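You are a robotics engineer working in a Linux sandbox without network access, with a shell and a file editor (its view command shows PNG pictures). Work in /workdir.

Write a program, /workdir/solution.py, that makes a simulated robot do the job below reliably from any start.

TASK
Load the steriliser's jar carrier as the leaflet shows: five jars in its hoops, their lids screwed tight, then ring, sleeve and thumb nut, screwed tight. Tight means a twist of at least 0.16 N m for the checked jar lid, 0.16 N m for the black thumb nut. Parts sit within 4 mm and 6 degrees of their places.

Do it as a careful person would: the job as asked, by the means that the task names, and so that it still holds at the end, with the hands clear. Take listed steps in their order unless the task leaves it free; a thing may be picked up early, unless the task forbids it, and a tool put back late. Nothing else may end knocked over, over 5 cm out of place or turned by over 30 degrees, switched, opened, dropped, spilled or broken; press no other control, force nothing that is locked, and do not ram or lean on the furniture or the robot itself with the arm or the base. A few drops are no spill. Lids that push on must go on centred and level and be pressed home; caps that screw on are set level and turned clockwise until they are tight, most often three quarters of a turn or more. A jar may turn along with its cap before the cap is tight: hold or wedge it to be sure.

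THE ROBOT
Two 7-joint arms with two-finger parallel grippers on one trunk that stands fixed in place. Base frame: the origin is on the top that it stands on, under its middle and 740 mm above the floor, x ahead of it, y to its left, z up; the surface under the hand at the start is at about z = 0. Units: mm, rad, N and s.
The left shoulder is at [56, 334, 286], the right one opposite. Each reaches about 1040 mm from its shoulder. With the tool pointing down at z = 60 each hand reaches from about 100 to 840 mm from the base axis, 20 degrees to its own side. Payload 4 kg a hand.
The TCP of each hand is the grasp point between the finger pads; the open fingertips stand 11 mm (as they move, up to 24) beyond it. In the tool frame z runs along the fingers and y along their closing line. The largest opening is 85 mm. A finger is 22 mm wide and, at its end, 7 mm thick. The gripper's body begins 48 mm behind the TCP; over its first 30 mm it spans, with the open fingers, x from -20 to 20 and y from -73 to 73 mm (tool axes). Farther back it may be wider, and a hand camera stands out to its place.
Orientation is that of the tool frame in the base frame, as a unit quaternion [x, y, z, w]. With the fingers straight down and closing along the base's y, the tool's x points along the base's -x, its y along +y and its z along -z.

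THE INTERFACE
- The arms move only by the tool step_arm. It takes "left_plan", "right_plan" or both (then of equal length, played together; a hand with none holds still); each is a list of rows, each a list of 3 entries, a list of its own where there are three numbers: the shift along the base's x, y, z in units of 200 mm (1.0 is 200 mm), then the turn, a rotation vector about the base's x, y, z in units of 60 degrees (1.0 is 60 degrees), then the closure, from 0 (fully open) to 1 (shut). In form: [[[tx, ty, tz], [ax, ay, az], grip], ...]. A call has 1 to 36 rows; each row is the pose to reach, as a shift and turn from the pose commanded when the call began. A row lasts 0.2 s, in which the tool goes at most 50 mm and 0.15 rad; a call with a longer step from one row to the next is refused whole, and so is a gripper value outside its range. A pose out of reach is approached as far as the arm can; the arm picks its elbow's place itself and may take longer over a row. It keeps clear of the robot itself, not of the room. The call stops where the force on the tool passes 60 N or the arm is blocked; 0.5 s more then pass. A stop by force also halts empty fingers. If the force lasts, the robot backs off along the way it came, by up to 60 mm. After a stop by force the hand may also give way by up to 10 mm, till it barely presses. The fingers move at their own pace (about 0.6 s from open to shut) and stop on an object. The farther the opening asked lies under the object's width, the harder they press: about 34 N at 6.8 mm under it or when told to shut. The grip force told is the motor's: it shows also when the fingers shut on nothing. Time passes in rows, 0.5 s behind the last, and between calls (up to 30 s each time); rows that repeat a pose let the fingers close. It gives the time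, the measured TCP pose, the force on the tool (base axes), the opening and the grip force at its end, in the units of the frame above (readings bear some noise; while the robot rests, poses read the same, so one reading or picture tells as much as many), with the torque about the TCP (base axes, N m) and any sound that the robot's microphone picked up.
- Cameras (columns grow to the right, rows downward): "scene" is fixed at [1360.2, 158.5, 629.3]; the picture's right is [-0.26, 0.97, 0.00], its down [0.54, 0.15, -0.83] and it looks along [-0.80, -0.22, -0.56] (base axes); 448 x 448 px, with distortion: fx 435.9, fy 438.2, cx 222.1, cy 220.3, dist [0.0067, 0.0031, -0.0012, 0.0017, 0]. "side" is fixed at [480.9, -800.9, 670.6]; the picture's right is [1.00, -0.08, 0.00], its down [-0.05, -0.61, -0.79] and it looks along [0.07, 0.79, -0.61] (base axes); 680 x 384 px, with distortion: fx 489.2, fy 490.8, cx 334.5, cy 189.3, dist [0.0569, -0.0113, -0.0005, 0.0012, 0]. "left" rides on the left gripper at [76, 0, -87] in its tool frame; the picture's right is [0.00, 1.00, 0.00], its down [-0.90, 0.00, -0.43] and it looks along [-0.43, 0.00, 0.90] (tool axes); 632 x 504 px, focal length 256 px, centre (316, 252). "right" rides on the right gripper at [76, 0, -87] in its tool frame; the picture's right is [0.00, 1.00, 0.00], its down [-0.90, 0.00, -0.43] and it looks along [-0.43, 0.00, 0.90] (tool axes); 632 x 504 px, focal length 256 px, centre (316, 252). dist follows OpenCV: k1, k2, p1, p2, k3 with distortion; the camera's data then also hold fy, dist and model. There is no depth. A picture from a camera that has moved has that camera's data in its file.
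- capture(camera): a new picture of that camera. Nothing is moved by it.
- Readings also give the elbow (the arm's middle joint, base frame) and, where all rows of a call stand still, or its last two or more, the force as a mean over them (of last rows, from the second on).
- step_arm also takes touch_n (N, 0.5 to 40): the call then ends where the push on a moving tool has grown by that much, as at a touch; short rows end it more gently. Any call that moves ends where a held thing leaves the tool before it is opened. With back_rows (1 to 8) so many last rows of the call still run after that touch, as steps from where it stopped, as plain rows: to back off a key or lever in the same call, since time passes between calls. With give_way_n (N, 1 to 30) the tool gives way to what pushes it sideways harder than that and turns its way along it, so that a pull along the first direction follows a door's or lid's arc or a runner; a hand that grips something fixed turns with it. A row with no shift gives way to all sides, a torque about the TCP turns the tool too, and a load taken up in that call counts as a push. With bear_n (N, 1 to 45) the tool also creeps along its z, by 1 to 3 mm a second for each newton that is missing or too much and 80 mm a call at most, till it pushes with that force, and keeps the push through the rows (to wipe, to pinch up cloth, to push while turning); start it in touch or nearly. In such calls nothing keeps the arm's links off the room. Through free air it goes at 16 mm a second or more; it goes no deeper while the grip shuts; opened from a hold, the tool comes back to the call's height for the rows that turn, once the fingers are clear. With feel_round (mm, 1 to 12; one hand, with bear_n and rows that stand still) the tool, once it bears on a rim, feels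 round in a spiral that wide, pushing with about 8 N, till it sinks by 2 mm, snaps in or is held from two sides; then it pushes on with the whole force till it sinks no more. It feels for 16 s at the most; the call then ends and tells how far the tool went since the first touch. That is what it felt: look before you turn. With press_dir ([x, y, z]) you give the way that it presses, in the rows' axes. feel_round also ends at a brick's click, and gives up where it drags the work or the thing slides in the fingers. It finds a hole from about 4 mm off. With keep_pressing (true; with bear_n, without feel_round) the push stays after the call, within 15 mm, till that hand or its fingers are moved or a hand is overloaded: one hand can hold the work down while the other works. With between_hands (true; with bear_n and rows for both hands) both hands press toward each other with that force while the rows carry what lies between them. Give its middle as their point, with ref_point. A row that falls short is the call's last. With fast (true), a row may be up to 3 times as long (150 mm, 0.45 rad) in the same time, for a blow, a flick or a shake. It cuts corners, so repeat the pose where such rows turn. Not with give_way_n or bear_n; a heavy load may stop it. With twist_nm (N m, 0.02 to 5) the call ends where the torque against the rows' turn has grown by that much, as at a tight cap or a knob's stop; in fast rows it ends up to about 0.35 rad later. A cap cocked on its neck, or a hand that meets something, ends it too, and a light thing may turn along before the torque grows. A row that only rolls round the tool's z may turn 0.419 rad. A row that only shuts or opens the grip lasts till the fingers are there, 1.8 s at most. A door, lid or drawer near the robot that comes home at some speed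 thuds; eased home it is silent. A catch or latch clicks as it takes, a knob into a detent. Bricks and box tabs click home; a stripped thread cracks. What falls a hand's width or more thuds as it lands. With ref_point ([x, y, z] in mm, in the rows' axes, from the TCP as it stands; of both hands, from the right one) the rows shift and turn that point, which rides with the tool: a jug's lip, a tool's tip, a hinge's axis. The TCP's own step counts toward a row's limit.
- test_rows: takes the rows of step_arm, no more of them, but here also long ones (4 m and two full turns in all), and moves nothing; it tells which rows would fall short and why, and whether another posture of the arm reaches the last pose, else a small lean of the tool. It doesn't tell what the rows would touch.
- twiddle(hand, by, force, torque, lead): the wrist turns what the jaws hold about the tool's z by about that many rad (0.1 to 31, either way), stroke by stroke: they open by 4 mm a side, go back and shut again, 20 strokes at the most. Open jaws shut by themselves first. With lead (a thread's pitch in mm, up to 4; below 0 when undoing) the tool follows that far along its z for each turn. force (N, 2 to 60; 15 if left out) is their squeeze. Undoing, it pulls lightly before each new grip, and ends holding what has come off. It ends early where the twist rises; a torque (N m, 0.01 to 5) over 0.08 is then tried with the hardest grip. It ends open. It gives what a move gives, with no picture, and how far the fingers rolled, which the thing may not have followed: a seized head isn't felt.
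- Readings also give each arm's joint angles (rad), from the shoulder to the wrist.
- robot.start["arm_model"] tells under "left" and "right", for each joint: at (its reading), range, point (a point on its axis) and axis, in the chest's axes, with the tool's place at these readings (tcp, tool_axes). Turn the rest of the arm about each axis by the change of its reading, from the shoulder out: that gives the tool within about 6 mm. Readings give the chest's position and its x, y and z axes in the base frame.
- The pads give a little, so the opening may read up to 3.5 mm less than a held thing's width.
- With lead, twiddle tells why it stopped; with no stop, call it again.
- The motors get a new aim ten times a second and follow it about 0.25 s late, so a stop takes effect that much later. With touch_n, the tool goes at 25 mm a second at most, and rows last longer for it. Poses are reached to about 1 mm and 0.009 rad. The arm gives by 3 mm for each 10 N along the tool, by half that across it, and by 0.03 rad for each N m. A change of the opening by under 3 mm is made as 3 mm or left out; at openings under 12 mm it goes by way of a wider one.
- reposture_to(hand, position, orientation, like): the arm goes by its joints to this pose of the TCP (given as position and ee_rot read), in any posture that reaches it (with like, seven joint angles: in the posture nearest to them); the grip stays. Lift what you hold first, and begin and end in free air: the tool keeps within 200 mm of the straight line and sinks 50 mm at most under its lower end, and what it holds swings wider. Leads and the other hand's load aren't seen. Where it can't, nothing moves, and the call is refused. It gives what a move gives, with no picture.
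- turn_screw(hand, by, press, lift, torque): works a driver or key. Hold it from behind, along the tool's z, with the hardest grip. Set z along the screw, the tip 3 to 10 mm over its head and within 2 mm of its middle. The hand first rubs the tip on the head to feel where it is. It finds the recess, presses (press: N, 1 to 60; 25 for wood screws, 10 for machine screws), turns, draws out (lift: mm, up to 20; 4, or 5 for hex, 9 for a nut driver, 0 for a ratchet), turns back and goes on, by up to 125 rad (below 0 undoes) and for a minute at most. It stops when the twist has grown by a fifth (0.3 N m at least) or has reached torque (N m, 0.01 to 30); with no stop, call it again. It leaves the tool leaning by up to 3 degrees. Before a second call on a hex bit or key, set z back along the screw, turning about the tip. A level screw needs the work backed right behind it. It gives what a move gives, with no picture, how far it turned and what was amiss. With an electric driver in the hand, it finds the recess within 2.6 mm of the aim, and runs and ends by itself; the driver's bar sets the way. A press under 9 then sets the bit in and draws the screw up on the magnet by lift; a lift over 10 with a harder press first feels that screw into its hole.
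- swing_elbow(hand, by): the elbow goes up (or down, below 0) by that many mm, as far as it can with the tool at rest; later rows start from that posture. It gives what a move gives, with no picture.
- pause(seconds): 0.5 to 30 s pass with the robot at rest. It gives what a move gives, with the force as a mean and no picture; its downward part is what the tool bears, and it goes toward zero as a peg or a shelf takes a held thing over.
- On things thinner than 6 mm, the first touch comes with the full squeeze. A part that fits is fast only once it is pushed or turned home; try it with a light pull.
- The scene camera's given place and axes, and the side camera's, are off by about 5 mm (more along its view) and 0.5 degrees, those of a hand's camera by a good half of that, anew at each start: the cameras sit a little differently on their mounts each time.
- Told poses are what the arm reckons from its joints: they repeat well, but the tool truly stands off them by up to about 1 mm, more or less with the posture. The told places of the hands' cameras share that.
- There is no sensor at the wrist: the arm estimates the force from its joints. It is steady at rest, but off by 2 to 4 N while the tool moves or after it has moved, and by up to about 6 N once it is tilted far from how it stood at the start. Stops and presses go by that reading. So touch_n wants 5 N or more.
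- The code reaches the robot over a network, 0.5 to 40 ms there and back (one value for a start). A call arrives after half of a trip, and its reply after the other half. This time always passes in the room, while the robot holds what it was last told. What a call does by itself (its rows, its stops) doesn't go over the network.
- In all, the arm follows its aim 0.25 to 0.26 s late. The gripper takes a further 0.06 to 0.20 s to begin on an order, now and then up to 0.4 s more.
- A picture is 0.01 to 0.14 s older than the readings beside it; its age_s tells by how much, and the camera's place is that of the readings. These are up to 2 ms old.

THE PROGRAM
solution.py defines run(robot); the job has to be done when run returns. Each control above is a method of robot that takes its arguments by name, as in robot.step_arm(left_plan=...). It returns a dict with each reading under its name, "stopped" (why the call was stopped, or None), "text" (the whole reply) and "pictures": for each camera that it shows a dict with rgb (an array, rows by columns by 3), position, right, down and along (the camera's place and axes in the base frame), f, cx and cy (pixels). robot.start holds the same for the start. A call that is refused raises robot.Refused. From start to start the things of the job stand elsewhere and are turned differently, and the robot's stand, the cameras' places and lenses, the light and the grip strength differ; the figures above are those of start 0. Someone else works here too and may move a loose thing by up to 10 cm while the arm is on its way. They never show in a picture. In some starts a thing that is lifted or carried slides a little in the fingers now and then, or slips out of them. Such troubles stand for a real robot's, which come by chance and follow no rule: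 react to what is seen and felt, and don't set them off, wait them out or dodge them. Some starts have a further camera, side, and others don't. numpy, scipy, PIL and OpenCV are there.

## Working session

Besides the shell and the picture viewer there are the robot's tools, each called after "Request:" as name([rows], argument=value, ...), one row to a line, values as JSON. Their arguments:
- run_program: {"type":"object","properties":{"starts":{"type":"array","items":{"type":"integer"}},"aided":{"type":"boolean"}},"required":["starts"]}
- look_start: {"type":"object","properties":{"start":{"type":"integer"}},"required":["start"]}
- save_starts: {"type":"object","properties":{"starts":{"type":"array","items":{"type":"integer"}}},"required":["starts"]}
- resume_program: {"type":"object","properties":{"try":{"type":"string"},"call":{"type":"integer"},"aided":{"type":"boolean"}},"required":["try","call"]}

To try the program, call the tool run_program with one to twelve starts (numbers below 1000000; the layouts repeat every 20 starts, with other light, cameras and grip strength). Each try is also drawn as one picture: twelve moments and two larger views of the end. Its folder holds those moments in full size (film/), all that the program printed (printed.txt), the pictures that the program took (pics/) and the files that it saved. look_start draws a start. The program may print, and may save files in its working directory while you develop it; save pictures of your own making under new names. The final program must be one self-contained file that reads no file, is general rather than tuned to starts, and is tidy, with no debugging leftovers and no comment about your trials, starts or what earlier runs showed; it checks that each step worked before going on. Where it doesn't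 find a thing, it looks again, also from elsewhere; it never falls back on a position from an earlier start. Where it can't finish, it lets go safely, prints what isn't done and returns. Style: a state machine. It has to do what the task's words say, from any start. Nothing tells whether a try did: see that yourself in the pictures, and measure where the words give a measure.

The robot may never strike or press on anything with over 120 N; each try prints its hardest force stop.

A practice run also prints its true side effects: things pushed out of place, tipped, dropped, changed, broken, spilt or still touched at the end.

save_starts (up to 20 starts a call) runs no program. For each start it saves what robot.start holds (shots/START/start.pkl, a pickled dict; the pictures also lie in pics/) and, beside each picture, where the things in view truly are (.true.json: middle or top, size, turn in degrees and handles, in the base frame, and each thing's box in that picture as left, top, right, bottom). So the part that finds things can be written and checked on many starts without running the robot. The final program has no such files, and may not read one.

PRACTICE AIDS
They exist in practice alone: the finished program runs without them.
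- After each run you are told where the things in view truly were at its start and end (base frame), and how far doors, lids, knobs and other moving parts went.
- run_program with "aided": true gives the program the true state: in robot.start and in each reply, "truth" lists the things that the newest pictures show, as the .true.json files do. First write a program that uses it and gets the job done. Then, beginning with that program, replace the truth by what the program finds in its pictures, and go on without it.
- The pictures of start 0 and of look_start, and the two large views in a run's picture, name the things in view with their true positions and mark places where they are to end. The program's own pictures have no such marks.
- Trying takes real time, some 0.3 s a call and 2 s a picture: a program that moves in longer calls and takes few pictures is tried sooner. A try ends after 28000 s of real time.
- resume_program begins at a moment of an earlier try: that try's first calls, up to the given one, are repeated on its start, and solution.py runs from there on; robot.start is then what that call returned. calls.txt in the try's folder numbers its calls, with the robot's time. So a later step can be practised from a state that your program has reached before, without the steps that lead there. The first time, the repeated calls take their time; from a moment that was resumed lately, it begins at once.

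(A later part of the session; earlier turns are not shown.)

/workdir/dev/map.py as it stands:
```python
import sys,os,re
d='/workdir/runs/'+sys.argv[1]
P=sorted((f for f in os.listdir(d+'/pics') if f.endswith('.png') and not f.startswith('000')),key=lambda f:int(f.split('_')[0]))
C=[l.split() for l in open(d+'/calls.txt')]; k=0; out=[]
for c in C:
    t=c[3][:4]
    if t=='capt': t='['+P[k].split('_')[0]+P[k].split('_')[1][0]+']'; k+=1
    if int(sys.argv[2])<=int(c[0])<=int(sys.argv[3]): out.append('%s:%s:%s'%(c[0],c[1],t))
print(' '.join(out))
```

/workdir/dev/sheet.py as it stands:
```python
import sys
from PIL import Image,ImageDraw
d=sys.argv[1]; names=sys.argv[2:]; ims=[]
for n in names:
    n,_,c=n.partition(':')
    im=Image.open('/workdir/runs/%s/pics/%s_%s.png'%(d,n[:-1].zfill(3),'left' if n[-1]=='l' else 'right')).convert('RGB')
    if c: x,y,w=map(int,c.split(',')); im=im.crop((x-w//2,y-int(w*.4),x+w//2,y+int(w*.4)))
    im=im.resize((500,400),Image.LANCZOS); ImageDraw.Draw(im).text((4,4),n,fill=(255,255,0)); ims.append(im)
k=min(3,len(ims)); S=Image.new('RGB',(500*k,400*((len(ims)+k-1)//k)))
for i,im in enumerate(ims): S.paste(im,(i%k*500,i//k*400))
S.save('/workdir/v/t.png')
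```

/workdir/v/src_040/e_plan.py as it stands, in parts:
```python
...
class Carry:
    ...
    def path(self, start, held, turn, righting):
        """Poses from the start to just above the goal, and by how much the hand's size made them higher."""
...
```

View /workdir/runs/040_start214/film.png

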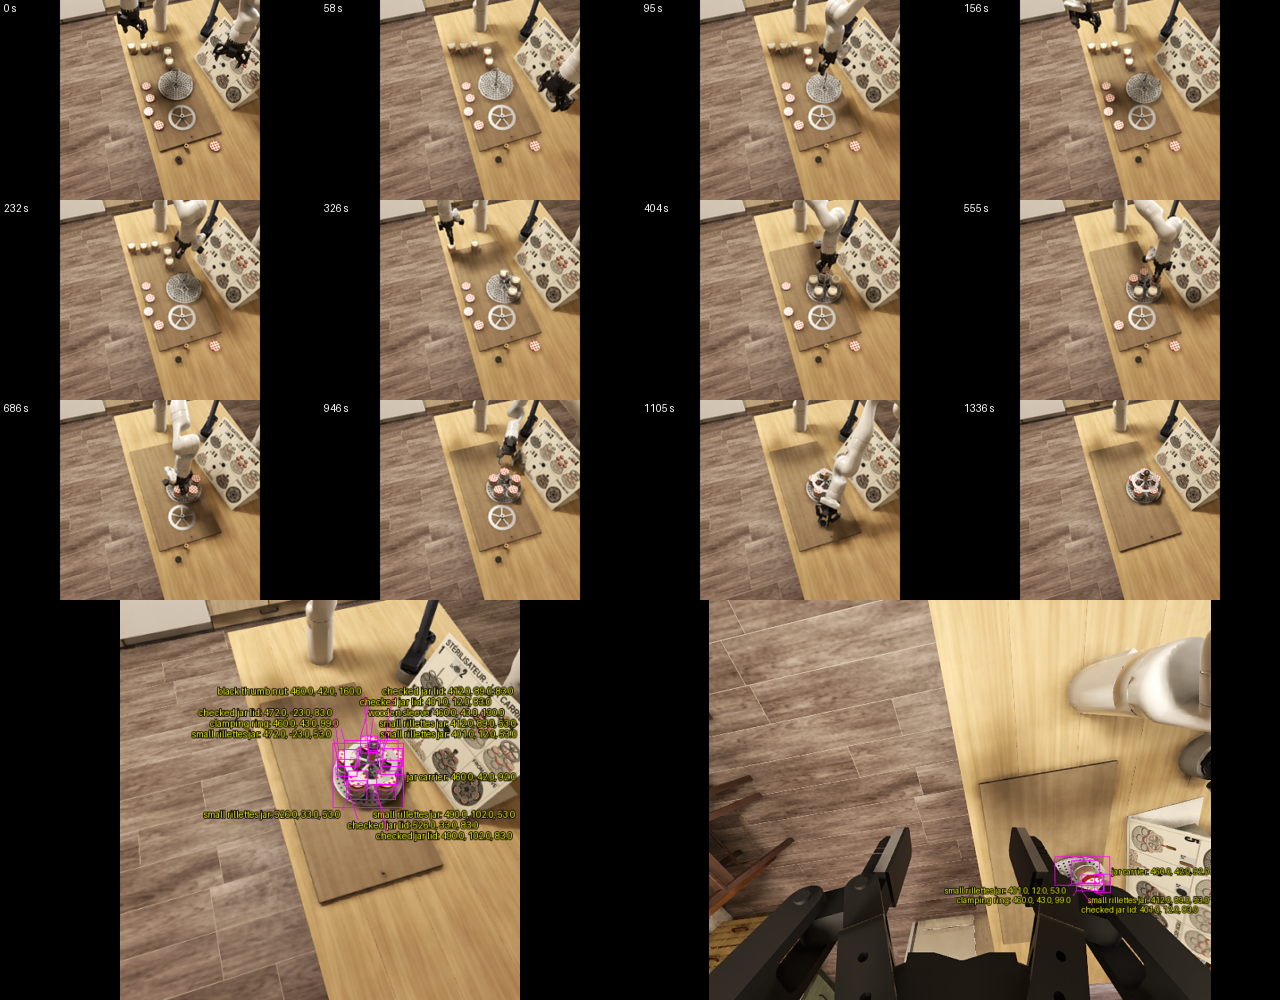

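```bash
cd /workdir && cat > dev/surv.py <<'EOF'
# pictures just before each re-survey of a run without log
import sys,glob,json,os
for d in sys.argv[1:]:
    fs=sorted(glob.glob('/workdir/runs/%s/pics/*.json'%d),key=lambda p:int(os.path.basename(p).split('_')[0]))
    fs=[f for f in fs if 'true' not in f and int(os.path.basename(f).split('_')[0])>0]
    P=[(os.path.basename(f)[:-5],json.load(open(f))['position']) for f in fs]
    for i in range(6,len(P)):
        if P[i][1][2]>370 and all(P[i-k][1][2]<=370 for k in (1,2,3)):
            print(d,[(n.replace('_right','r').replace('_left','l'),[round(x) for x in p]) for n,p in P[i-6:i]])
EOF
python3 dev/surv.py 040_start219 040_start222 040_start217
```

```text
040_start219 [('071r', [429, 46, 303]), ('073r', [400, -34, 302]), ('076r', [489, -131, 268]), ('078r', [449, -154, 213]), ('084r', [425, -197, 327]), ('086r', [498, -154, 327])]
040_start222 [('619l', [464, 11, 301]), ('621l', [547, -4, 301]), ('625l', [614, 447, 225]), ('627l', [575, 425, 170]), ('633l', [562, 400, 327]), ('635l', [646, 414, 326])]
040_start217 [('197r', [646, -69, 177]), ('202r', [646, -69, 122]), ('204r', [514, 40, 210]), ('209r', [514, 40, 191]), ('217r', [640, -88, 328]), ('219r', [556, -74, 328])]
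040_start217 [('299r', [658, -153, 178]), ('304r', [658, -151, 122]), ('306r', [534, 55, 211]), ('311r', [534, 55, 192]), ('319r', [667, -10, 328]), ('321r', [721, -75, 328])]
040_start217 [('409r', [454, -213, 177]), ('413r', [455, -212, 122]), ('416r', [643, -45, 210]), ('421r', [644, -44, 192]), ('428r', [553, -114, 329]), ('430r', [553, -198, 328])]
040_start217 [('879l', [738, 395, 224]), ('881l', [777, 372, 170]), ('885l', [777, 372, 115]), ('887l', [560, 89, 298]), ('895l', [804, 333, 326]), ('897l', [775, 254, 327])]
```

```bash
cd /workdir && python3 dev/sheet.py 040_start219 76r 78r 84r && cp v/t.png /tmp/t1.png && python3 dev/sheet.py 040_start222 625l 627l 633l && cp v/t.png /tmp/t2.png && python3 dev/sheet.py 040_start217 209r:316,270,300 311r:316,270,300 421r:316,270,300 && python3 -c "
from PIL import Image
m=Image.new('RGB',(1500,1200))
for i,f in enumerate(['/tmp/t1.png','/tmp/t2.png','v/t.png']): m.paste(Image.open(f),(0,400*i))
m.resize((1275,1020)).save('v/t.png')"
```

```text
(no output)
```

View /workdir/v/t.png

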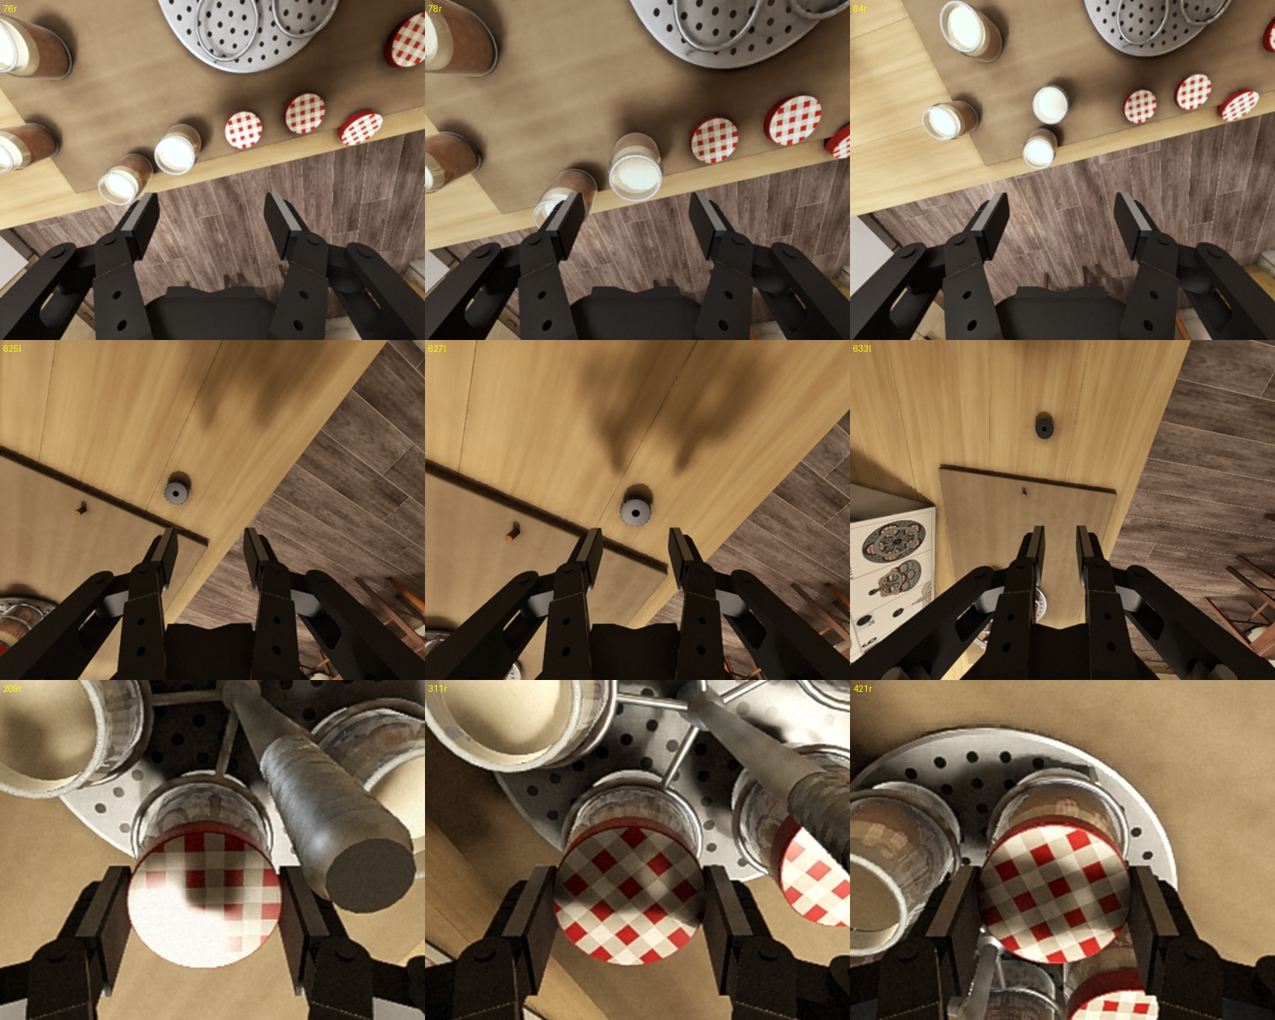

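Request:
run_program(starts=[223,225,226,227,228,229,230,231,237,238,240,241], aided=false)

```text
start 223: the program ran to its end; ended at 1261 s after 676 calls; force stops 0; side effects: none; picture: runs/041_start223/film.png
truly, at the start (base frame, mm): jar carrier middle [502.0, 23.0, 92.0], turned 44.0 degrees; small rillettes jar middle [412.0, -325.0, 45.0], turned -163.0 degrees; small rillettes jar middle [456.0, -231.0, 45.0], turned 47.0 degrees; small rillettes jar middle [524.0, -186.0, 45.0], turned 44.0 degrees; small rillettes jar middle [339.0, -238.0, 45.0], turned 98.0 degrees; small rillettes jar middle [408.0, -130.0, 45.0], turned -45.0 degrees; clamping ring middle [640.0, 185.0, 23.0], turned 40.0 degrees; wooden sleeve middle [731.0, 328.0, 20.0], turned 69.0 degrees; checked jar lid middle [592.0, -127.0, 17.0], turned 44.0 degrees; checked jar lid middle [678.0, -84.0, 17.0], turned -43.0 degrees; checked jar lid middle [714.0, -8.0, 17.0], turned 44.0 degrees; checked jar lid middle [751.0, 75.0, 17.0], turned -10.0 degrees; checked jar lid middle [826.0, 137.0, 17.0], turned 77.0 degrees; black thumb nut middle [857.0, 235.0, 9.0], turned 121.0 degrees; leaflet middle [324.0, 233.0, 133.0], turned 40.0 degrees; jar board middle [527.0, -2.0, 13.0], turned 44.0 degrees
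truly, at the end (base frame, mm): jar carrier middle [503.0, 23.0, 92.0], turned 44.0 degrees; small rillettes jar middle [513.0, -43.0, 53.0], turned 174.0 degrees; small rillettes jar middle [445.0, -5.0, 53.0], turned -7.0 degrees; small rillettes jar middle [535.0, 81.0, 53.0], turned -82.0 degrees; small rillettes jar middle [569.0, 12.0, 53.0], turned 59.0 degrees; small rillettes jar middle [458.0, 71.0, 53.0], turned -157.0 degrees; clamping ring middle [504.0, 23.0, 99.0], turned 44.0 degrees; wooden sleeve middle [503.0, 23.0, 130.0], turned 38.0 degrees; checked jar lid middle [445.0, -5.0, 83.0], turned 60.0 degrees; checked jar lid middle [513.0, -43.0, 83.0], turned 33.0 degrees; checked jar lid middle [458.0, 71.0, 83.0], turned 89.0 degrees; checked jar lid middle [535.0, 81.0, 83.0], turned 113.0 degrees; checked jar lid middle [569.0, 12.0, 83.0], turned 121.0 degrees; black thumb nut middle [503.0, 23.0, 160.0], turned 92.0 degrees; cheese mill presser middle [229.0, 760.0, 352.0], slid to -0.0 (shut 0.0, open 38.0); cheese mill lid middle [214.0, 775.0, 383.0], turned to -0.0 degrees (shut 0.0, open 100.0)
truly, parts that move: cheese mill presser slides from 0 (shut) to 38 (open) mm: -0 at the start, -0 to -0 on the way, -0 at the end; cheese mill lid turns from 0 (shut) to 100 (open) degrees: -0 at the start, -0 to -0 on the way, -0 at the end
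fetch: the lid is no longer where it was
The carrier is loaded. Twists in N m: lid 0.50, lid 0.50, lid 0.50, lid 0.50, lid 0.50, nut 0.25

start 225: the program ran to its end; ended at 1261 s after 666 calls; force stops 0; side effects: none; picture: runs/041_start225/film.png
truly, at the start (base frame, mm): jar carrier middle [431.0, -47.0, 92.0], turned 46.0 degrees; small rillettes jar middle [314.0, -392.0, 45.0], turned 50.0 degrees; small rillettes jar middle [398.0, -316.0, 45.0], turned 46.0 degrees; small rillettes jar middle [356.0, -232.0, 45.0], turned 24.0 degrees; small rillettes jar middle [253.0, -162.0, 45.0], turned -73.0 degrees; small rillettes jar middle [246.0, -332.0, 45.0], turned 107.0 degrees; clamping ring middle [600.0, 75.0, 23.0], turned 46.0 degrees; wooden sleeve middle [677.0, 218.0, 20.0], turned 78.0 degrees; checked jar lid middle [554.0, -203.0, 17.0], turned 125.0 degrees; checked jar lid middle [584.0, -134.0, 17.0], turned 46.0 degrees; checked jar lid middle [643.0, -73.0, 17.0], turned 46.0 degrees; checked jar lid middle [703.0, -13.0, 17.0], turned 46.0 degrees; checked jar lid middle [762.0, 48.0, 17.0], turned 46.0 degrees; black thumb nut middle [819.0, 110.0, 9.0], turned 12.0 degrees; leaflet middle [247.0, 192.0, 133.0], turned 52.0 degrees; jar board middle [456.0, -72.0, 13.0], turned 46.0 degrees
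truly, at the end (base frame, mm): jar carrier middle [432.0, -47.0, 92.0], turned 45.0 degrees; small rillettes jar middle [374.0, -79.0, 53.0], turned -32.0 degrees; small rillettes jar middle [462.0, 12.0, 53.0], turned -94.0 degrees; small rillettes jar middle [386.0, 0.0, 53.0], turned -70.0 degrees; small rillettes jar middle [498.0, -56.0, 53.0], turned -81.0 degrees; small rillettes jar middle [444.0, -111.0, 53.0], turned 9.0 degrees; clamping ring middle [432.0, -47.0, 99.0], turned 45.0 degrees; wooden sleeve middle [432.0, -47.0, 130.0], turned 54.0 degrees; checked jar lid middle [444.0, -111.0, 83.0], turned -84.0 degrees; checked jar lid middle [374.0, -79.0, 83.0], turned 65.0 degrees; checked jar lid middle [386.0, 0.0, 83.0], turned -174.0 degrees; checked jar lid middle [498.0, -56.0, 83.0], turned -148.0 degrees; checked jar lid middle [462.0, 12.0, 83.0], turned 80.0 degrees; black thumb nut middle [432.0, -47.0, 160.0], turned 27.0 degrees; cheese mill middle [143.0, 688.0, 245.0], turned -135.0 degrees; cheese dish middle [81.0, 626.0, 140.0], turned -135.0 degrees
The carrier is loaded. Twists in N m: lid 0.50, lid 0.50, lid 0.50, lid 0.50, lid 0.50, nut 0.25

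start 226: the program ran to its end; ended at 1261 s after 642 calls; force stops 0; side effects: none; picture: runs/041_start226/film.png
truly, at the start (base frame, mm): jar carrier middle [485.0, -130.0, 92.0], turned 90.0 degrees; small rillettes jar middle [676.0, -428.0, 45.0], turned -108.0 degrees; small rillettes jar middle [650.0, -345.0, 45.0], turned 90.0 degrees; small rillettes jar middle [650.0, -260.0, 45.0], turned 90.0 degrees; small rillettes jar middle [571.0, -453.0, 45.0], turned 121.0 degrees; small rillettes jar middle [565.0, -305.0, 45.0], turned 90.0 degrees; clamping ring middle [505.0, 102.0, 23.0], turned 92.0 degrees; wooden sleeve middle [669.0, 261.0, 20.0], turned -5.0 degrees; checked jar lid middle [669.0, -187.0, 17.0], turned 9.0 degrees; checked jar lid middle [480.0, -310.0, 17.0], turned 21.0 degrees; checked jar lid middle [655.0, 0.0, 17.0], turned 90.0 degrees; checked jar lid middle [655.0, 85.0, 17.0], turned 90.0 degrees; checked jar lid middle [562.0, 231.0, 13.0], turned -179.0 degrees; black thumb nut middle [492.0, 247.0, 9.0], turned -13.0 degrees; jar board middle [520.0, -130.0, 13.0], turned 90.0 degrees; leaflet middle [185.0, -43.0, 133.0], turned 94.0 degrees
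truly, at the end (base frame, mm): jar carrier middle [485.0, -130.0, 92.0], turned 90.0 degrees; small rillettes jar middle [540.0, -169.0, 53.0], turned 179.0 degrees; small rillettes jar middle [465.0, -192.0, 53.0], turned 50.0 degrees; small rillettes jar middle [463.0, -68.0, 53.0], turned 7.0 degrees; small rillettes jar middle [537.0, -91.0, 53.0], turned 65.0 degrees; small rillettes jar middle [418.0, -131.0, 53.0], turned 19.0 degrees; clamping ring middle [485.0, -129.0, 99.0], turned 90.0 degrees; wooden sleeve middle [485.0, -129.0, 130.0], turned -20.0 degrees; checked jar lid middle [465.0, -192.0, 83.0], turned 83.0 degrees; checked jar lid middle [418.0, -131.0, 83.0], turned -175.0 degrees; checked jar lid middle [463.0, -68.0, 83.0], turned 163.0 degrees; checked jar lid middle [537.0, -91.0, 83.0], turned 119.0 degrees; checked jar lid middle [540.0, -169.0, 83.0], turned -77.0 degrees; black thumb nut middle [485.0, -130.0, 160.0], turned -40.0 degrees
fetch: the jar is no longer where it was
The carrier is loaded. Twists in N m: lid 0.50, lid 0.50, lid 0.50, lid 0.50, lid 0.50, nut 0.25

start 227: the program ran to its end; ended at 1437 s after 730 calls; force stops 0; side effects: none; picture: runs/041_start227/film.png
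truly, at the start (base frame, mm): jar carrier middle [463.0, -10.0, 92.0], turned 45.0 degrees; small rillettes jar middle [343.0, -364.0, 45.0], turned 73.0 degrees; small rillettes jar middle [267.0, -211.0, 45.0], turned 147.0 degrees; small rillettes jar middle [505.0, -215.0, 45.0], turned -145.0 degrees; small rillettes jar middle [312.0, -135.0, 45.0], turned -13.0 degrees; small rillettes jar middle [412.0, -249.0, 45.0], turned -69.0 degrees; clamping ring middle [633.0, 110.0, 23.0], turned 45.0 degrees; wooden sleeve middle [761.0, 223.0, 20.0], turned -63.0 degrees; checked jar lid middle [555.0, -159.0, 17.0], turned 45.0 degrees; checked jar lid middle [615.0, -99.0, 17.0], turned 45.0 degrees; checked jar lid middle [675.0, -39.0, 17.0], turned 45.0 degrees; checked jar lid middle [528.0, 168.0, 17.0], turned -132.0 degrees; checked jar lid middle [668.0, 248.0, 17.0], turned -156.0 degrees; black thumb nut middle [813.0, 169.0, 9.0], turned 6.0 degrees; leaflet middle [266.0, 196.0, 133.0], turned 44.0 degrees; jar board middle [488.0, -35.0, 13.0], turned 45.0 degrees
truly, at the end (base frame, mm): jar carrier middle [464.0, -11.0, 92.0], turned 45.0 degrees; small rillettes jar middle [530.0, -21.0, 53.0], turned 62.0 degrees; small rillettes jar middle [475.0, -75.0, 53.0], turned 82.0 degrees; small rillettes jar middle [494.0, 49.0, 53.0], turned 71.0 degrees; small rillettes jar middle [418.0, 36.0, 53.0], turned -112.0 degrees; small rillettes jar middle [405.0, -42.0, 53.0], turned -110.0 degrees; clamping ring middle [464.0, -11.0, 99.0], turned 44.0 degrees; wooden sleeve middle [464.0, -11.0, 130.0], turned -66.0 degrees; checked jar lid middle [405.0, -42.0, 83.0], turned 133.0 degrees; checked jar lid middle [475.0, -75.0, 83.0], turned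 110.0 degrees; checked jar lid middle [418.0, 36.0, 83.0], turned 163.0 degrees; checked jar lid middle [494.0, 49.0, 83.0], turned -86.0 degrees; checked jar lid middle [530.0, -21.0, 83.0], turned -172.0 degrees; black thumb nut middle [464.0, -11.0, 160.0], turned 23.0 degrees
fetch: the sleeve is no longer where it was
fetch: the sleeve is no longer where it was
fetch: the sleeve is no longer where it was
The carrier is loaded. Twists in N m: lid 0.50, lid 0.50, lid 0.50, lid 0.50, lid 0.50, nut 0.25

start 228: the program ran to its end; ended at 1473 s after 765 calls; force stops 0; side effects: none; picture: runs/041_start228/film.png
truly, at the start (base frame, mm): jar carrier middle [463.0, -10.0, 92.0], turned 45.0 degrees; small rillettes jar middle [245.0, -208.0, 45.0], turned 86.0 degrees; small rillettes jar middle [287.0, -395.0, 27.0], turned -49.0 degrees; small rillettes jar middle [526.0, -233.0, 45.0], turned -131.0 degrees; small rillettes jar middle [270.0, -303.0, 45.0], turned -120.0 degrees; small rillettes jar middle [397.0, -229.0, 45.0], turned -108.0 degrees; clamping ring middle [633.0, 110.0, 23.0], turned 45.0 degrees; wooden sleeve middle [764.0, 256.0, 20.0], turned 96.0 degrees; checked jar lid middle [319.0, -112.0, 17.0], turned -50.0 degrees; checked jar lid middle [615.0, -99.0, 17.0], turned 45.0 degrees; checked jar lid middle [698.0, -50.0, 17.0], turned 36.0 degrees; checked jar lid middle [792.0, 58.0, 17.0], turned -144.0 degrees; checked jar lid middle [821.0, 143.0, 13.0], turned 65.0 degrees; black thumb nut middle [686.0, 245.0, 21.0], turned -14.0 degrees; leaflet middle [323.0, 213.0, 133.0], turned 45.0 degrees; jar board middle [488.0, -35.0, 13.0], turned 45.0 degrees
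truly, at the end (base frame, mm): jar carrier middle [464.0, -10.0, 92.0], turned 45.0 degrees; small rillettes jar middle [407.0, -40.0, 53.0], turned 16.0 degrees; small rillettes jar middle [476.0, -75.0, 53.0], turned -73.0 degrees; small rillettes jar middle [418.0, 38.0, 53.0], turned 147.0 degrees; small rillettes jar middle [531.0, -20.0, 53.0], turned -130.0 degrees; small rillettes jar middle [495.0, 50.0, 53.0], turned 168.0 degrees; clamping ring middle [465.0, -10.0, 99.0], turned 44.0 degrees; wooden sleeve middle [465.0, -10.0, 130.0], turned 97.0 degrees; checked jar lid middle [476.0, -75.0, 83.0], turned 43.0 degrees; checked jar lid middle [407.0, -40.0, 83.0], turned 27.0 degrees; checked jar lid middle [418.0, 38.0, 83.0], turned 171.0 degrees; checked jar lid middle [531.0, -20.0, 83.0], turned -41.0 degrees; checked jar lid middle [495.0, 50.0, 83.0], turned 6.0 degrees; black thumb nut middle [464.0, -10.0, 160.0], turned 2.0 degrees; cheese mill middle [178.0, 723.0, 245.0], turned -135.0 degrees; cheese dish middle [116.0, 661.0, 140.0], turned -135.0 degrees
fetch: the right fingers did not close on the jar
hold_jar: reposture_to was refused: it found no way there; nothing moved
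The carrier is loaded. Twists in N m: lid 0.50, lid 0.50, lid 0.50, lid 0.50, lid 0.50, nut 0.25

start 229: the program ran to its end; ended at 1306 s after 708 calls; force stops 0; side effects: none; picture: runs/041_start229/film.png
truly, at the start (base frame, mm): jar carrier middle [506.0, -103.0, 92.0], turned 135.0 degrees; small rillettes jar middle [602.0, -262.0, 45.0], turned 121.0 degrees; small rillettes jar middle [735.0, -173.0, 45.0], turned 48.0 degrees; small rillettes jar middle [796.0, -119.0, 45.0], turned 42.0 degrees; small rillettes jar middle [770.0, -285.0, 45.0], turned -99.0 degrees; small rillettes jar middle [837.0, -195.0, 45.0], turned 89.0 degrees; clamping ring middle [305.0, 64.0, 23.0], turned -131.0 degrees; wooden sleeve middle [250.0, 166.0, 20.0], turned -157.0 degrees; checked jar lid middle [654.0, -11.0, 17.0], turned 135.0 degrees; checked jar lid middle [617.0, 64.0, 17.0], turned 126.0 degrees; checked jar lid middle [567.0, 136.0, 15.0], turned 163.0 degrees; checked jar lid middle [474.0, 170.0, 17.0], turned 135.0 degrees; checked jar lid middle [414.0, 230.0, 17.0], turned 135.0 degrees; black thumb nut middle [354.0, 289.0, 9.0], turned 57.0 degrees; leaflet middle [281.0, -245.0, 133.0], turned 135.0 degrees; jar board middle [530.0, -78.0, 13.0], turned 135.0 degrees
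truly, at the end (base frame, mm): jar carrier middle [506.0, -103.0, 92.0], turned 135.0 degrees; small rillettes jar middle [461.0, -149.0, 53.0], turned -8.0 degrees; small rillettes jar middle [447.0, -72.0, 53.0], turned -24.0 degrees; small rillettes jar middle [537.0, -161.0, 53.0], turned -42.0 degrees; small rillettes jar middle [517.0, -37.0, 53.0], turned 103.0 degrees; small rillettes jar middle [571.0, -93.0, 53.0], turned -73.0 degrees; clamping ring middle [506.0, -103.0, 99.0], turned -153.0 degrees; wooden sleeve middle [507.0, -103.0, 130.0], turned -157.0 degrees; checked jar lid middle [461.0, -149.0, 83.0], turned -151.0 degrees; checked jar lid middle [447.0, -72.0, 83.0], turned -94.0 degrees; checked jar lid middle [537.0, -161.0, 83.0], turned 30.0 degrees; checked jar lid middle [517.0, -37.0, 83.0], turned 152.0 degrees; checked jar lid middle [571.0, -93.0, 83.0], turned 178.0 degrees; black thumb nut middle [506.0, -103.0, 160.0], turned -18.0 degrees; spinner crank middle [-26.0, -674.0, 282.0], turned to -0.0 degrees (shut 0.0, open 360.0); leaflet middle [281.0, -245.0, 133.0], turned 135.0 degrees
truly, parts that move: spinner crank turns from 0 (shut) to 360 (open) degrees: -0 at the start, -0 to -0 on the way, -0 at the end
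The carrier is loaded. Twists in N m: lid 0.42, lid 0.50, lid 0.50, lid 0.19, lid 0.50, nut 0.25

start 230: the program ran to its end; ended at 1403 s after 733 calls; force stops 0; side effects: none; picture: runs/041_start230/film.png
truly, at the start (base frame, mm): jar carrier middle [463.0, -10.0, 92.0], turned 45.0 degrees; small rillettes jar middle [394.0, -362.0, 45.0], turned 107.0 degrees; small rillettes jar middle [359.0, -269.0, 45.0], turned 112.0 degrees; small rillettes jar middle [214.0, -329.0, 27.0], turned -44.0 degrees; small rillettes jar middle [294.0, -138.0, 45.0], turned -79.0 degrees; small rillettes jar middle [514.0, -225.0, 45.0], turned 141.0 degrees; clamping ring middle [611.0, 148.0, 23.0], turned -48.0 degrees; wooden sleeve middle [753.0, 236.0, 9.0], turned -46.0 degrees; checked jar lid middle [555.0, -159.0, 17.0], turned 45.0 degrees; checked jar lid middle [615.0, -99.0, 17.0], turned 45.0 degrees; checked jar lid middle [712.0, -62.0, 15.0], turned -47.0 degrees; checked jar lid middle [762.0, 28.0, 17.0], turned 178.0 degrees; checked jar lid middle [839.0, 246.0, 5.0], turned 90.0 degrees; black thumb nut middle [675.0, 261.0, 21.0], turned 63.0 degrees; leaflet middle [286.0, 215.0, 133.0], turned 46.0 degrees; jar board middle [488.0, -35.0, 13.0], turned 45.0 degrees
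truly, at the end (base frame, mm): jar carrier middle [464.0, -10.0, 92.0], turned 45.0 degrees; small rillettes jar middle [530.0, -19.0, 53.0], turned -31.0 degrees; small rillettes jar middle [405.0, -40.0, 53.0], turned 61.0 degrees; small rillettes jar middle [475.0, -76.0, 53.0], turned -7.0 degrees; small rillettes jar middle [418.0, 37.0, 53.0], turned 170.0 degrees; small rillettes jar middle [495.0, 48.0, 53.0], turned -5.0 degrees; clamping ring middle [465.0, -11.0, 99.0], turned -27.0 degrees; wooden sleeve middle [464.0, -10.0, 130.0], turned 38.0 degrees; checked jar lid middle [405.0, -40.0, 83.0], turned 63.0 degrees; checked jar lid middle [475.0, -76.0, 83.0], turned 107.0 degrees; checked jar lid middle [418.0, 37.0, 83.0], turned 41.0 degrees; checked jar lid middle [530.0, -19.0, 83.0], turned -11.0 degrees; checked jar lid middle [495.0, 48.0, 83.0], turned -133.0 degrees; black thumb nut middle [464.0, -10.0, 160.0], turned 50.0 degrees; cheese mill middle [178.0, 723.0, 245.0], turned -135.0 degrees; cheese dish middle [116.0, 661.0, 140.0], turned -135.0 degrees
insert: the lid has shifted in the fingers
The carrier is loaded. Twists in N m: lid 0.23, lid 0.50, lid 0.50, lid 0.50, lid 0.50, nut 0.25

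start 231: the program ran to its end; ended at 556 s after 217 calls; force stops 0; side effects: none; picture: runs/041_start231/film.png
truly, at the start (base frame, mm): jar carrier middle [463.0, -10.0, 92.0], turned 45.0 degrees; small rillettes jar middle [318.0, -216.0, 45.0], turned 142.0 degrees; small rillettes jar middle [250.0, -264.0, 45.0], turned 92.0 degrees; small rillettes jar middle [488.0, -219.0, 45.0], turned 45.0 degrees; small rillettes jar middle [291.0, -131.0, 45.0], turned 130.0 degrees; small rillettes jar middle [410.0, -294.0, 45.0], turned 120.0 degrees; clamping ring middle [633.0, 110.0, 23.0], turned 45.0 degrees; wooden sleeve middle [745.0, 246.0, 20.0], turned 137.0 degrees; checked jar lid middle [555.0, -159.0, 17.0], turned 45.0 degrees; checked jar lid middle [615.0, -99.0, 17.0], turned 45.0 degrees; checked jar lid middle [736.0, -42.0, 14.0], turned 147.0 degrees; checked jar lid middle [780.0, 32.0, 17.0], turned 135.0 degrees; checked jar lid middle [716.0, 315.0, 5.0], turned 135.0 degrees; black thumb nut middle [817.0, 140.0, 11.0], turned 85.0 degrees; leaflet middle [252.0, 195.0, 133.0], turned 43.0 degrees; jar board middle [488.0, -35.0, 13.0], turned 45.0 degrees
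truly, at the end (base frame, mm): 
truly, parts that move: nutcracker lever turns from 0 (shut) to 77 (open) degrees: 0 at the start, 0 to 0 on the way, 0 at the end
carry: the right hand did not get where it was sent (stopped in row 9 (right hand): the held thing left the tool; the commanded pose is now the measured one)
Not done: 1 jar not fitted, 5 lid not fitted, 1 ring not fitted, 1 sleeve not fitted, 1 nut not fitted

start 237: the program ran to its end; ended at 1602 s after 795 calls; force stops 0; side effects: none; picture: runs/041_start237/film.png
truly, at the start (base frame, mm): jar carrier middle [522.0, 23.0, 92.0], turned -137.0 degrees; small rillettes jar middle [310.0, -120.0, 45.0], turned -105.0 degrees; small rillettes jar middle [457.0, -298.0, 45.0], turned 53.0 degrees; small rillettes jar middle [523.0, -184.0, 45.0], turned 45.0 degrees; small rillettes jar middle [304.0, -349.0, 27.0], turned 136.0 degrees; small rillettes jar middle [397.0, -177.0, 45.0], turned -147.0 degrees; clamping ring middle [669.0, 146.0, 23.0], turned 45.0 degrees; wooden sleeve middle [800.0, 253.0, 20.0], turned -41.0 degrees; checked jar lid middle [590.0, -124.0, 17.0], turned 45.0 degrees; checked jar lid middle [656.0, -76.0, 17.0], turned 126.0 degrees; checked jar lid middle [716.0, -20.0, 17.0], turned 75.0 degrees; checked jar lid middle [771.0, 57.0, 17.0], turned 45.0 degrees; checked jar lid middle [871.0, 224.0, 5.0], turned 154.0 degrees; black thumb nut middle [739.0, 306.0, 9.0], turned 167.0 degrees; leaflet middle [253.0, 207.0, 133.0], turned 58.0 degrees; jar board middle [523.0, 0.0, 13.0], turned 45.0 degrees
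truly, at the end (base frame, mm): jar carrier middle [522.0, 23.0, 92.0], turned -137.0 degrees; small rillettes jar middle [491.0, -36.0, 53.0], turned 176.0 degrees; small rillettes jar middle [583.0, 51.0, 53.0], turned 30.0 degrees; small rillettes jar middle [458.0, 36.0, 53.0], turned -35.0 degrees; small rillettes jar middle [569.0, -24.0, 53.0], turned 155.0 degrees; small rillettes jar middle [514.0, 90.0, 53.0], turned 84.0 degrees; clamping ring middle [523.0, 23.0, 99.0], turned 7.0 degrees; wooden sleeve middle [522.0, 22.0, 130.0], turned -60.0 degrees; checked jar lid middle [491.0, -36.0, 83.0], turned 139.0 degrees; checked jar lid middle [458.0, 36.0, 83.0], turned -154.0 degrees; checked jar lid middle [569.0, -24.0, 83.0], turned -135.0 degrees; checked jar lid middle [514.0, 90.0, 83.0], turned 95.0 degrees; checked jar lid middle [583.0, 51.0, 83.0], turned -70.0 degrees; black thumb nut middle [522.0, 23.0, 160.0], turned 168.0 degrees; cheese mill crank middle [214.0, 769.0, 280.0], turned to -0.0 degrees (shut 0.0, open 360.0); cheese mill middle [214.0, 759.0, 245.0], turned -135.0 degrees
truly, parts that move: cheese mill presser slides from 0 (shut) to 38 (open) mm: -0 at the start, -0 to -0 on the way, -0 at the end; cheese mill lid turns from 0 (shut) to 100 (open) degrees: -0 at the start, -0 to -0 on the way, -0 at the end; cheese mill crank turns from 0 (shut) to 360 (open) degrees: -0 at the start, -0 to -0 on the way, -0 at the end
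fetch: the jar is no longer where it was
hold_jar: reposture_to was refused: it found no way there; nothing moved
hold_jar: reposture_to was refused: it found no way there; nothing moved
hold_jar: reposture_to was refused: it found no way there; nothing moved
The carrier is loaded. Twists in N m: lid 0.50, lid 0.50, lid 0.50, lid 0.50, lid 0.50, nut 0.25

start 238: the program ran to its end; ended at 1282 s after 687 calls; force stops 0; side effects: none; picture: runs/041_start238/film.png
truly, at the start (base frame, mm): jar carrier middle [428.0, 25.0, 92.0], turned 45.0 degrees; small rillettes jar middle [244.0, -362.0, 27.0], turned 140.0 degrees; small rillettes jar middle [304.0, -78.0, 45.0], turned -38.0 degrees; small rillettes jar middle [279.0, -201.0, 45.0], turned 100.0 degrees; small rillettes jar middle [172.0, -291.0, 27.0], turned -45.0 degrees; small rillettes jar middle [444.0, -215.0, 45.0], turned 1.0 degrees; clamping ring middle [619.0, 173.0, 23.0], turned -33.0 degrees; wooden sleeve middle [718.0, 251.0, 20.0], turned -55.0 degrees; checked jar lid middle [520.0, -124.0, 17.0], turned 45.0 degrees; checked jar lid middle [580.0, -63.0, 17.0], turned 45.0 degrees; checked jar lid middle [640.0, -3.0, 17.0], turned 45.0 degrees; checked jar lid middle [728.0, 37.0, 17.0], turned -27.0 degrees; checked jar lid middle [760.0, 117.0, 17.0], turned 45.0 degrees; black thumb nut middle [800.0, 166.0, 9.0], turned 132.0 degrees; jar board middle [453.0, 0.0, 13.0], turned 45.0 degrees; leaflet middle [212.0, 181.0, 133.0], turned 42.0 degrees
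truly, at the end (base frame, mm): jar carrier middle [428.0, 25.0, 92.0], turned 45.0 degrees; small rillettes jar middle [494.0, 15.0, 53.0], turned 70.0 degrees; small rillettes jar middle [381.0, 70.0, 53.0], turned -123.0 degrees; small rillettes jar middle [458.0, 83.0, 53.0], turned 4.0 degrees; small rillettes jar middle [440.0, -41.0, 53.0], turned 30.0 degrees; small rillettes jar middle [370.0, -7.0, 53.0], turned -154.0 degrees; clamping ring middle [428.0, 24.0, 99.0], turned -27.0 degrees; wooden sleeve middle [429.0, 24.0, 130.0], turned -83.0 degrees; checked jar lid middle [370.0, -7.0, 83.0], turned 97.0 degrees; checked jar lid middle [440.0, -41.0, 83.0], turned 105.0 degrees; checked jar lid middle [381.0, 70.0, 83.0], turned 178.0 degrees; checked jar lid middle [458.0, 83.0, 83.0], turned -14.0 degrees; checked jar lid middle [494.0, 15.0, 83.0], turned 133.0 degrees; black thumb nut middle [428.0, 25.0, 160.0], turned 149.0 degrees; cheese mill lid middle [144.0, 775.0, 383.0], turned to -0.0 degrees (shut 0.0, open 100.0); cheese mill middle [143.0, 759.0, 245.0], turned -135.0 degrees
truly, parts that move: cheese mill lid turns from 0 (shut) to 100 (open) degrees: -0 at the start, -0 to -0 on the way, -0 at the end
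The carrier is loaded. Twists in N m: lid 0.50, lid 0.50, lid 0.50, lid 0.50, lid 0.50, nut 0.25

start 240: the program ran to its end; ended at 1480 s after 779 calls; force stops 0; side effects: none; picture: runs/041_start240/film.png
truly, at the start (base frame, mm): jar carrier middle [463.0, -10.0, 92.0], turned 45.0 degrees; small rillettes jar middle [308.0, -126.0, 45.0], turned 91.0 degrees; small rillettes jar middle [258.0, -248.0, 45.0], turned -28.0 degrees; small rillettes jar middle [488.0, -219.0, 45.0], turned 45.0 degrees; small rillettes jar middle [329.0, -309.0, 45.0], turned -168.0 degrees; small rillettes jar middle [357.0, -207.0, 45.0], turned 15.0 degrees; clamping ring middle [567.0, 197.0, 23.0], turned 42.0 degrees; wooden sleeve middle [865.0, 90.0, 20.0], turned 64.0 degrees; checked jar lid middle [555.0, -159.0, 17.0], turned 45.0 degrees; checked jar lid middle [631.0, -111.0, 17.0], turned -144.0 degrees; checked jar lid middle [685.0, 77.0, 17.0], turned -48.0 degrees; checked jar lid middle [761.0, -11.0, 15.0], turned -89.0 degrees; checked jar lid middle [787.0, 316.0, 5.0], turned -33.0 degrees; black thumb nut middle [705.0, 252.0, 11.0], turned -80.0 degrees; leaflet middle [275.0, 186.0, 133.0], turned 42.0 degrees; jar board middle [488.0, -35.0, 13.0], turned 45.0 degrees
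truly, at the end (base frame, mm): jar carrier middle [463.0, -10.0, 92.0], turned 45.0 degrees; small rillettes jar middle [418.0, 36.0, 53.0], turned -20.0 degrees; small rillettes jar middle [474.0, -76.0, 53.0], turned -157.0 degrees; small rillettes jar middle [492.0, 49.0, 53.0], turned -102.0 degrees; small rillettes jar middle [530.0, -20.0, 53.0], turned 33.0 degrees; small rillettes jar middle [405.0, -39.0, 53.0], turned -51.0 degrees; clamping ring middle [464.0, -10.0, 99.0], turned 44.0 degrees; wooden sleeve middle [463.0, -10.0, 130.0], turned 99.0 degrees; checked jar lid middle [405.0, -39.0, 83.0], turned 34.0 degrees; checked jar lid middle [474.0, -76.0, 83.0], turned 4.0 degrees; checked jar lid middle [418.0, 36.0, 83.0], turned 76.0 degrees; checked jar lid middle [492.0, 49.0, 83.0], turned 16.0 degrees; checked jar lid middle [530.0, -20.0, 83.0], turned 57.0 degrees; black thumb nut middle [463.0, -10.0, 160.0], turned -81.0 degrees; cheese mill presser middle [194.0, 725.0, 352.0], slid to -0.0 (shut 0.0, open 38.0); cheese mill lid middle [179.0, 740.0, 383.0], turned to -0.0 degrees (shut 0.0, open 100.0)
truly, parts that move: cheese mill presser slides from 0 (shut) to 38 (open) mm: -0 at the start, -0 to -0 on the way, -0 at the end; cheese mill lid turns from 0 (shut) to 100 (open) degrees: -0 at the start, -0 to -0 on the way, -0 at the end
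The carrier is loaded. Twists in N m: lid 0.20, lid 0.37, lid 0.29, lid 0.50, lid 0.50, nut 0.25

start 241: the program ran to its end; ended at 1480 s after 756 calls; force stops 0; side effects: none; picture: runs/041_start241/film.png
truly, at the start (base frame, mm): jar carrier middle [534.0, 60.0, 92.0], turned 45.0 degrees; small rillettes jar middle [383.0, -267.0, 45.0], turned 58.0 degrees; small rillettes jar middle [639.0, -74.0, 45.0], turned 135.0 degrees; small rillettes jar middle [583.0, -131.0, 45.0], turned -54.0 degrees; small rillettes jar middle [334.0, -170.0, 45.0], turned 143.0 degrees; small rillettes jar middle [467.0, -120.0, 45.0], turned 45.0 degrees; clamping ring middle [704.0, 181.0, 23.0], turned 45.0 degrees; wooden sleeve middle [923.0, 128.0, 9.0], turned -119.0 degrees; checked jar lid middle [366.0, -83.0, 17.0], turned -168.0 degrees; checked jar lid middle [686.0, -28.0, 17.0], turned 45.0 degrees; checked jar lid middle [762.0, 23.0, 17.0], turned 141.0 degrees; checked jar lid middle [856.0, 80.0, 14.0], turned 140.0 degrees; checked jar lid middle [752.0, 425.0, 5.0], turned -11.0 degrees; black thumb nut middle [857.0, 294.0, 9.0], turned -96.0 degrees; leaflet middle [308.0, 216.0, 133.0], turned 50.0 degrees; jar board middle [559.0, 35.0, 13.0], turned 45.0 degrees
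truly, at the end (base frame, mm): jar carrier middle [485.0, 33.0, 92.0], turned 45.0 degrees; small rillettes jar middle [496.0, -32.0, 53.0], turned -6.0 degrees; small rillettes jar middle [514.0, 92.0, 53.0], turned 6.0 degrees; small rillettes jar middle [427.0, 3.0, 53.0], turned -128.0 degrees; small rillettes jar middle [551.0, 23.0, 53.0], turned 101.0 degrees; small rillettes jar middle [439.0, 81.0, 53.0], turned -50.0 degrees; clamping ring middle [485.0, 34.0, 99.0], turned 44.0 degrees; wooden sleeve middle [485.0, 33.0, 130.0], turned -172.0 degrees; checked jar lid middle [427.0, 3.0, 83.0], turned -72.0 degrees; checked jar lid middle [496.0, -32.0, 83.0], turned 171.0 degrees; checked jar lid middle [514.0, 92.0, 83.0], turned 169.0 degrees; checked jar lid middle [551.0, 23.0, 83.0], turned -101.0 degrees; checked jar lid middle [439.0, 81.0, 83.0], turned 79.0 degrees; black thumb nut middle [485.0, 33.0, 160.0], turned -81.0 degrees; cheese mill presser middle [265.0, 796.0, 352.0], slid to -0.0 (shut 0.0, open 38.0); cheese mill lid middle [250.0, 811.0, 383.0], turned to -0.0 degrees (shut 0.0, open 100.0)
truly, parts that move: cheese mill presser slides from 0 (shut) to 38 (open) mm: -0 at the start, -0 to -0 on the way, -0 at the end; cheese mill lid turns from 0 (shut) to 100 (open) degrees: -0 at the start, -0 to -0 on the way, -0 at the end
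survey: the carrier is no longer where it was
hold_jar: reposture_to was refused: it found no way there; nothing moved
hold_jar: reposture_to was refused: it found no way there; nothing moved
The carrier is loaded. Twists in N m: lid 0.50, lid 0.50, lid 0.50, lid 0.50, lid 0.50, nut 0.25
```

```bash
cd /workdir && cp -rl runs/041_* v/data/ 2>/dev/null; python3 dev/surv.py 041_start231; ls runs/041_start231/pics/*.png | xargs -n1 basename | tail -50 | sed 's/.png//; s/_right/r/; s/_left/l/' | tr '\n' ' '; echo; ls runs/041_start231/film; sed -n 125,160p runs/041_start231/calls.txt | awk '{printf "%s:%s:%s ",$1,$2,substr($4,1,4)}'
```

```text
041_start231 [('117r', [529, -12, 303]), ('121r', [494, -319, 268]), ('123r', [482, -275, 212]), ('127r', [483, -275, 158]), ('131r', [511, -89, 328]), ('133r', [540, -169, 327])]
041_start231 [('176r', [418, -301, 267]), ('178r', [430, -257, 211]), ('182r', [417, -259, 158]), ('185r', [537, -115, 205]), ('192r', [495, -68, 302]), ('194r', [525, 11, 302])]
108r 115r 117r 121r 123r 127r 131r 133r 135r 137r 140r 143l 146l 150l 152l 154l 159r 161r 171r 173r 176r 178r 182r 185r 192r 194r 196r 199r 201r 204l 207l 209l 211l 213l 216l 218l 220l 223r 226r 228r 230r 232r 235r 237r 239r 242l 245l 247l 249l 251l 
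00_0s.png
01_25s.png
02_56s.png
03_84s.png
04_112s.png
05_151s.png
06_187s.png
07_224s.png
08_314s.png
09_370s.png
10_488s.png
11_556s.png
125:285.2:capt 126:286.3:step 127:286.3:capt 128:314.2:repo 129:315.5:step 130:321.6:repo 131:321.7:capt 132:322.9:step 133:322.9:capt 134:323.9:step 135:325.4:step 136:327.2:step 137:329.2:step 138:330.2:step 139:331.5:step 140:332.4:step 141:335.0:repo 142:335.0:capt 143:335.9:step 144:336.0:capt 145:337.8:step 146:340.4:repo 147:340.4:capt 148:341.4:step 149:341.4:capt 150:342.4:step 151:343.9:step 152:345.8:step 153:345.8:capt 154:349.0:step 155:349.0:capt 156:350.5:step 157:353.2:step 158:354.3:step 159:355.2:step 160:356.8:repo 
```

View /workdir/runs/041_start231/film.png

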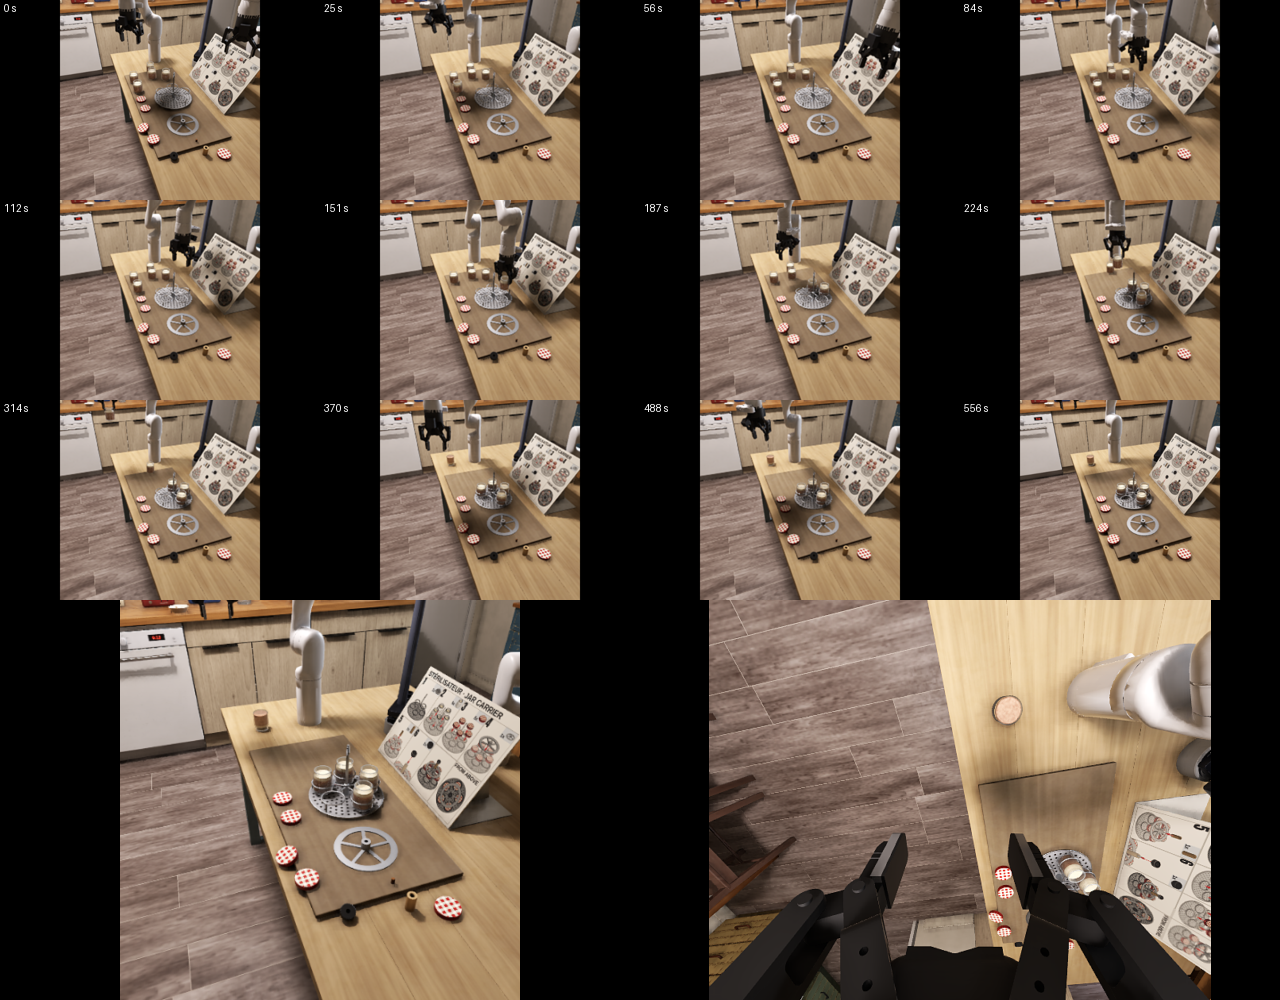

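```bash
cd /workdir && sed -n 98,126p runs/041_start231/calls.txt | awk '{printf "%s:%s:%s ",$1,$2,substr($4,1,4)}'; echo; python3 dev/map.py 041_start231 98 135; python3 dev/sheet.py 041_start231 127r 131r 133r 135r 137r 140r && python3 -c "
from PIL import Image
m=Image.open('v/t.png'); m.resize((1275,680)).save('v/t.png')"
```

```text
98:213.6:capt 99:214.7:step 100:214.7:capt 101:215.8:step 102:217.4:step 103:219.2:step 104:219.2:capt 105:221.5:step 106:223.7:repo 107:223.8:capt 108:224.7:step 109:224.7:capt 110:226.4:repo 111:226.4:capt 112:234.9:repo 113:234.9:capt 114:247.6:repo 115:247.6:capt 116:251.2:repo 117:258.8:repo 118:258.8:capt 119:266.0:repo 120:266.0:capt 121:273.2:repo 122:280.4:repo 123:280.4:capt 124:285.2:repo 125:285.2:capt 126:286.3:step 
98:213.6:[121r] 99:214.7:step 100:214.7:[123r] 101:215.8:step 102:217.4:step 103:219.2:step 104:219.2:[127r] 105:221.5:step 106:223.7:repo 107:223.8:[131r] 108:224.7:step 109:224.7:[133r] 110:226.4:repo 111:226.4:[135r] 112:234.9:repo 113:234.9:[137r] 114:247.6:repo 115:247.6:[140r] 116:251.2:repo 117:258.8:repo 118:258.8:[143l] 119:266.0:repo 120:266.0:[146l] 121:273.2:repo 122:280.4:repo 123:280.4:[150l] 124:285.2:repo 125:285.2:[152l] 126:286.3:step 127:286.3:[154l] 128:314.2:repo 129:315.5:step 130:321.6:repo 131:321.7:[159r] 132:322.9:step 133:322.9:[161r] 134:323.9:step 135:325.4:step
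```

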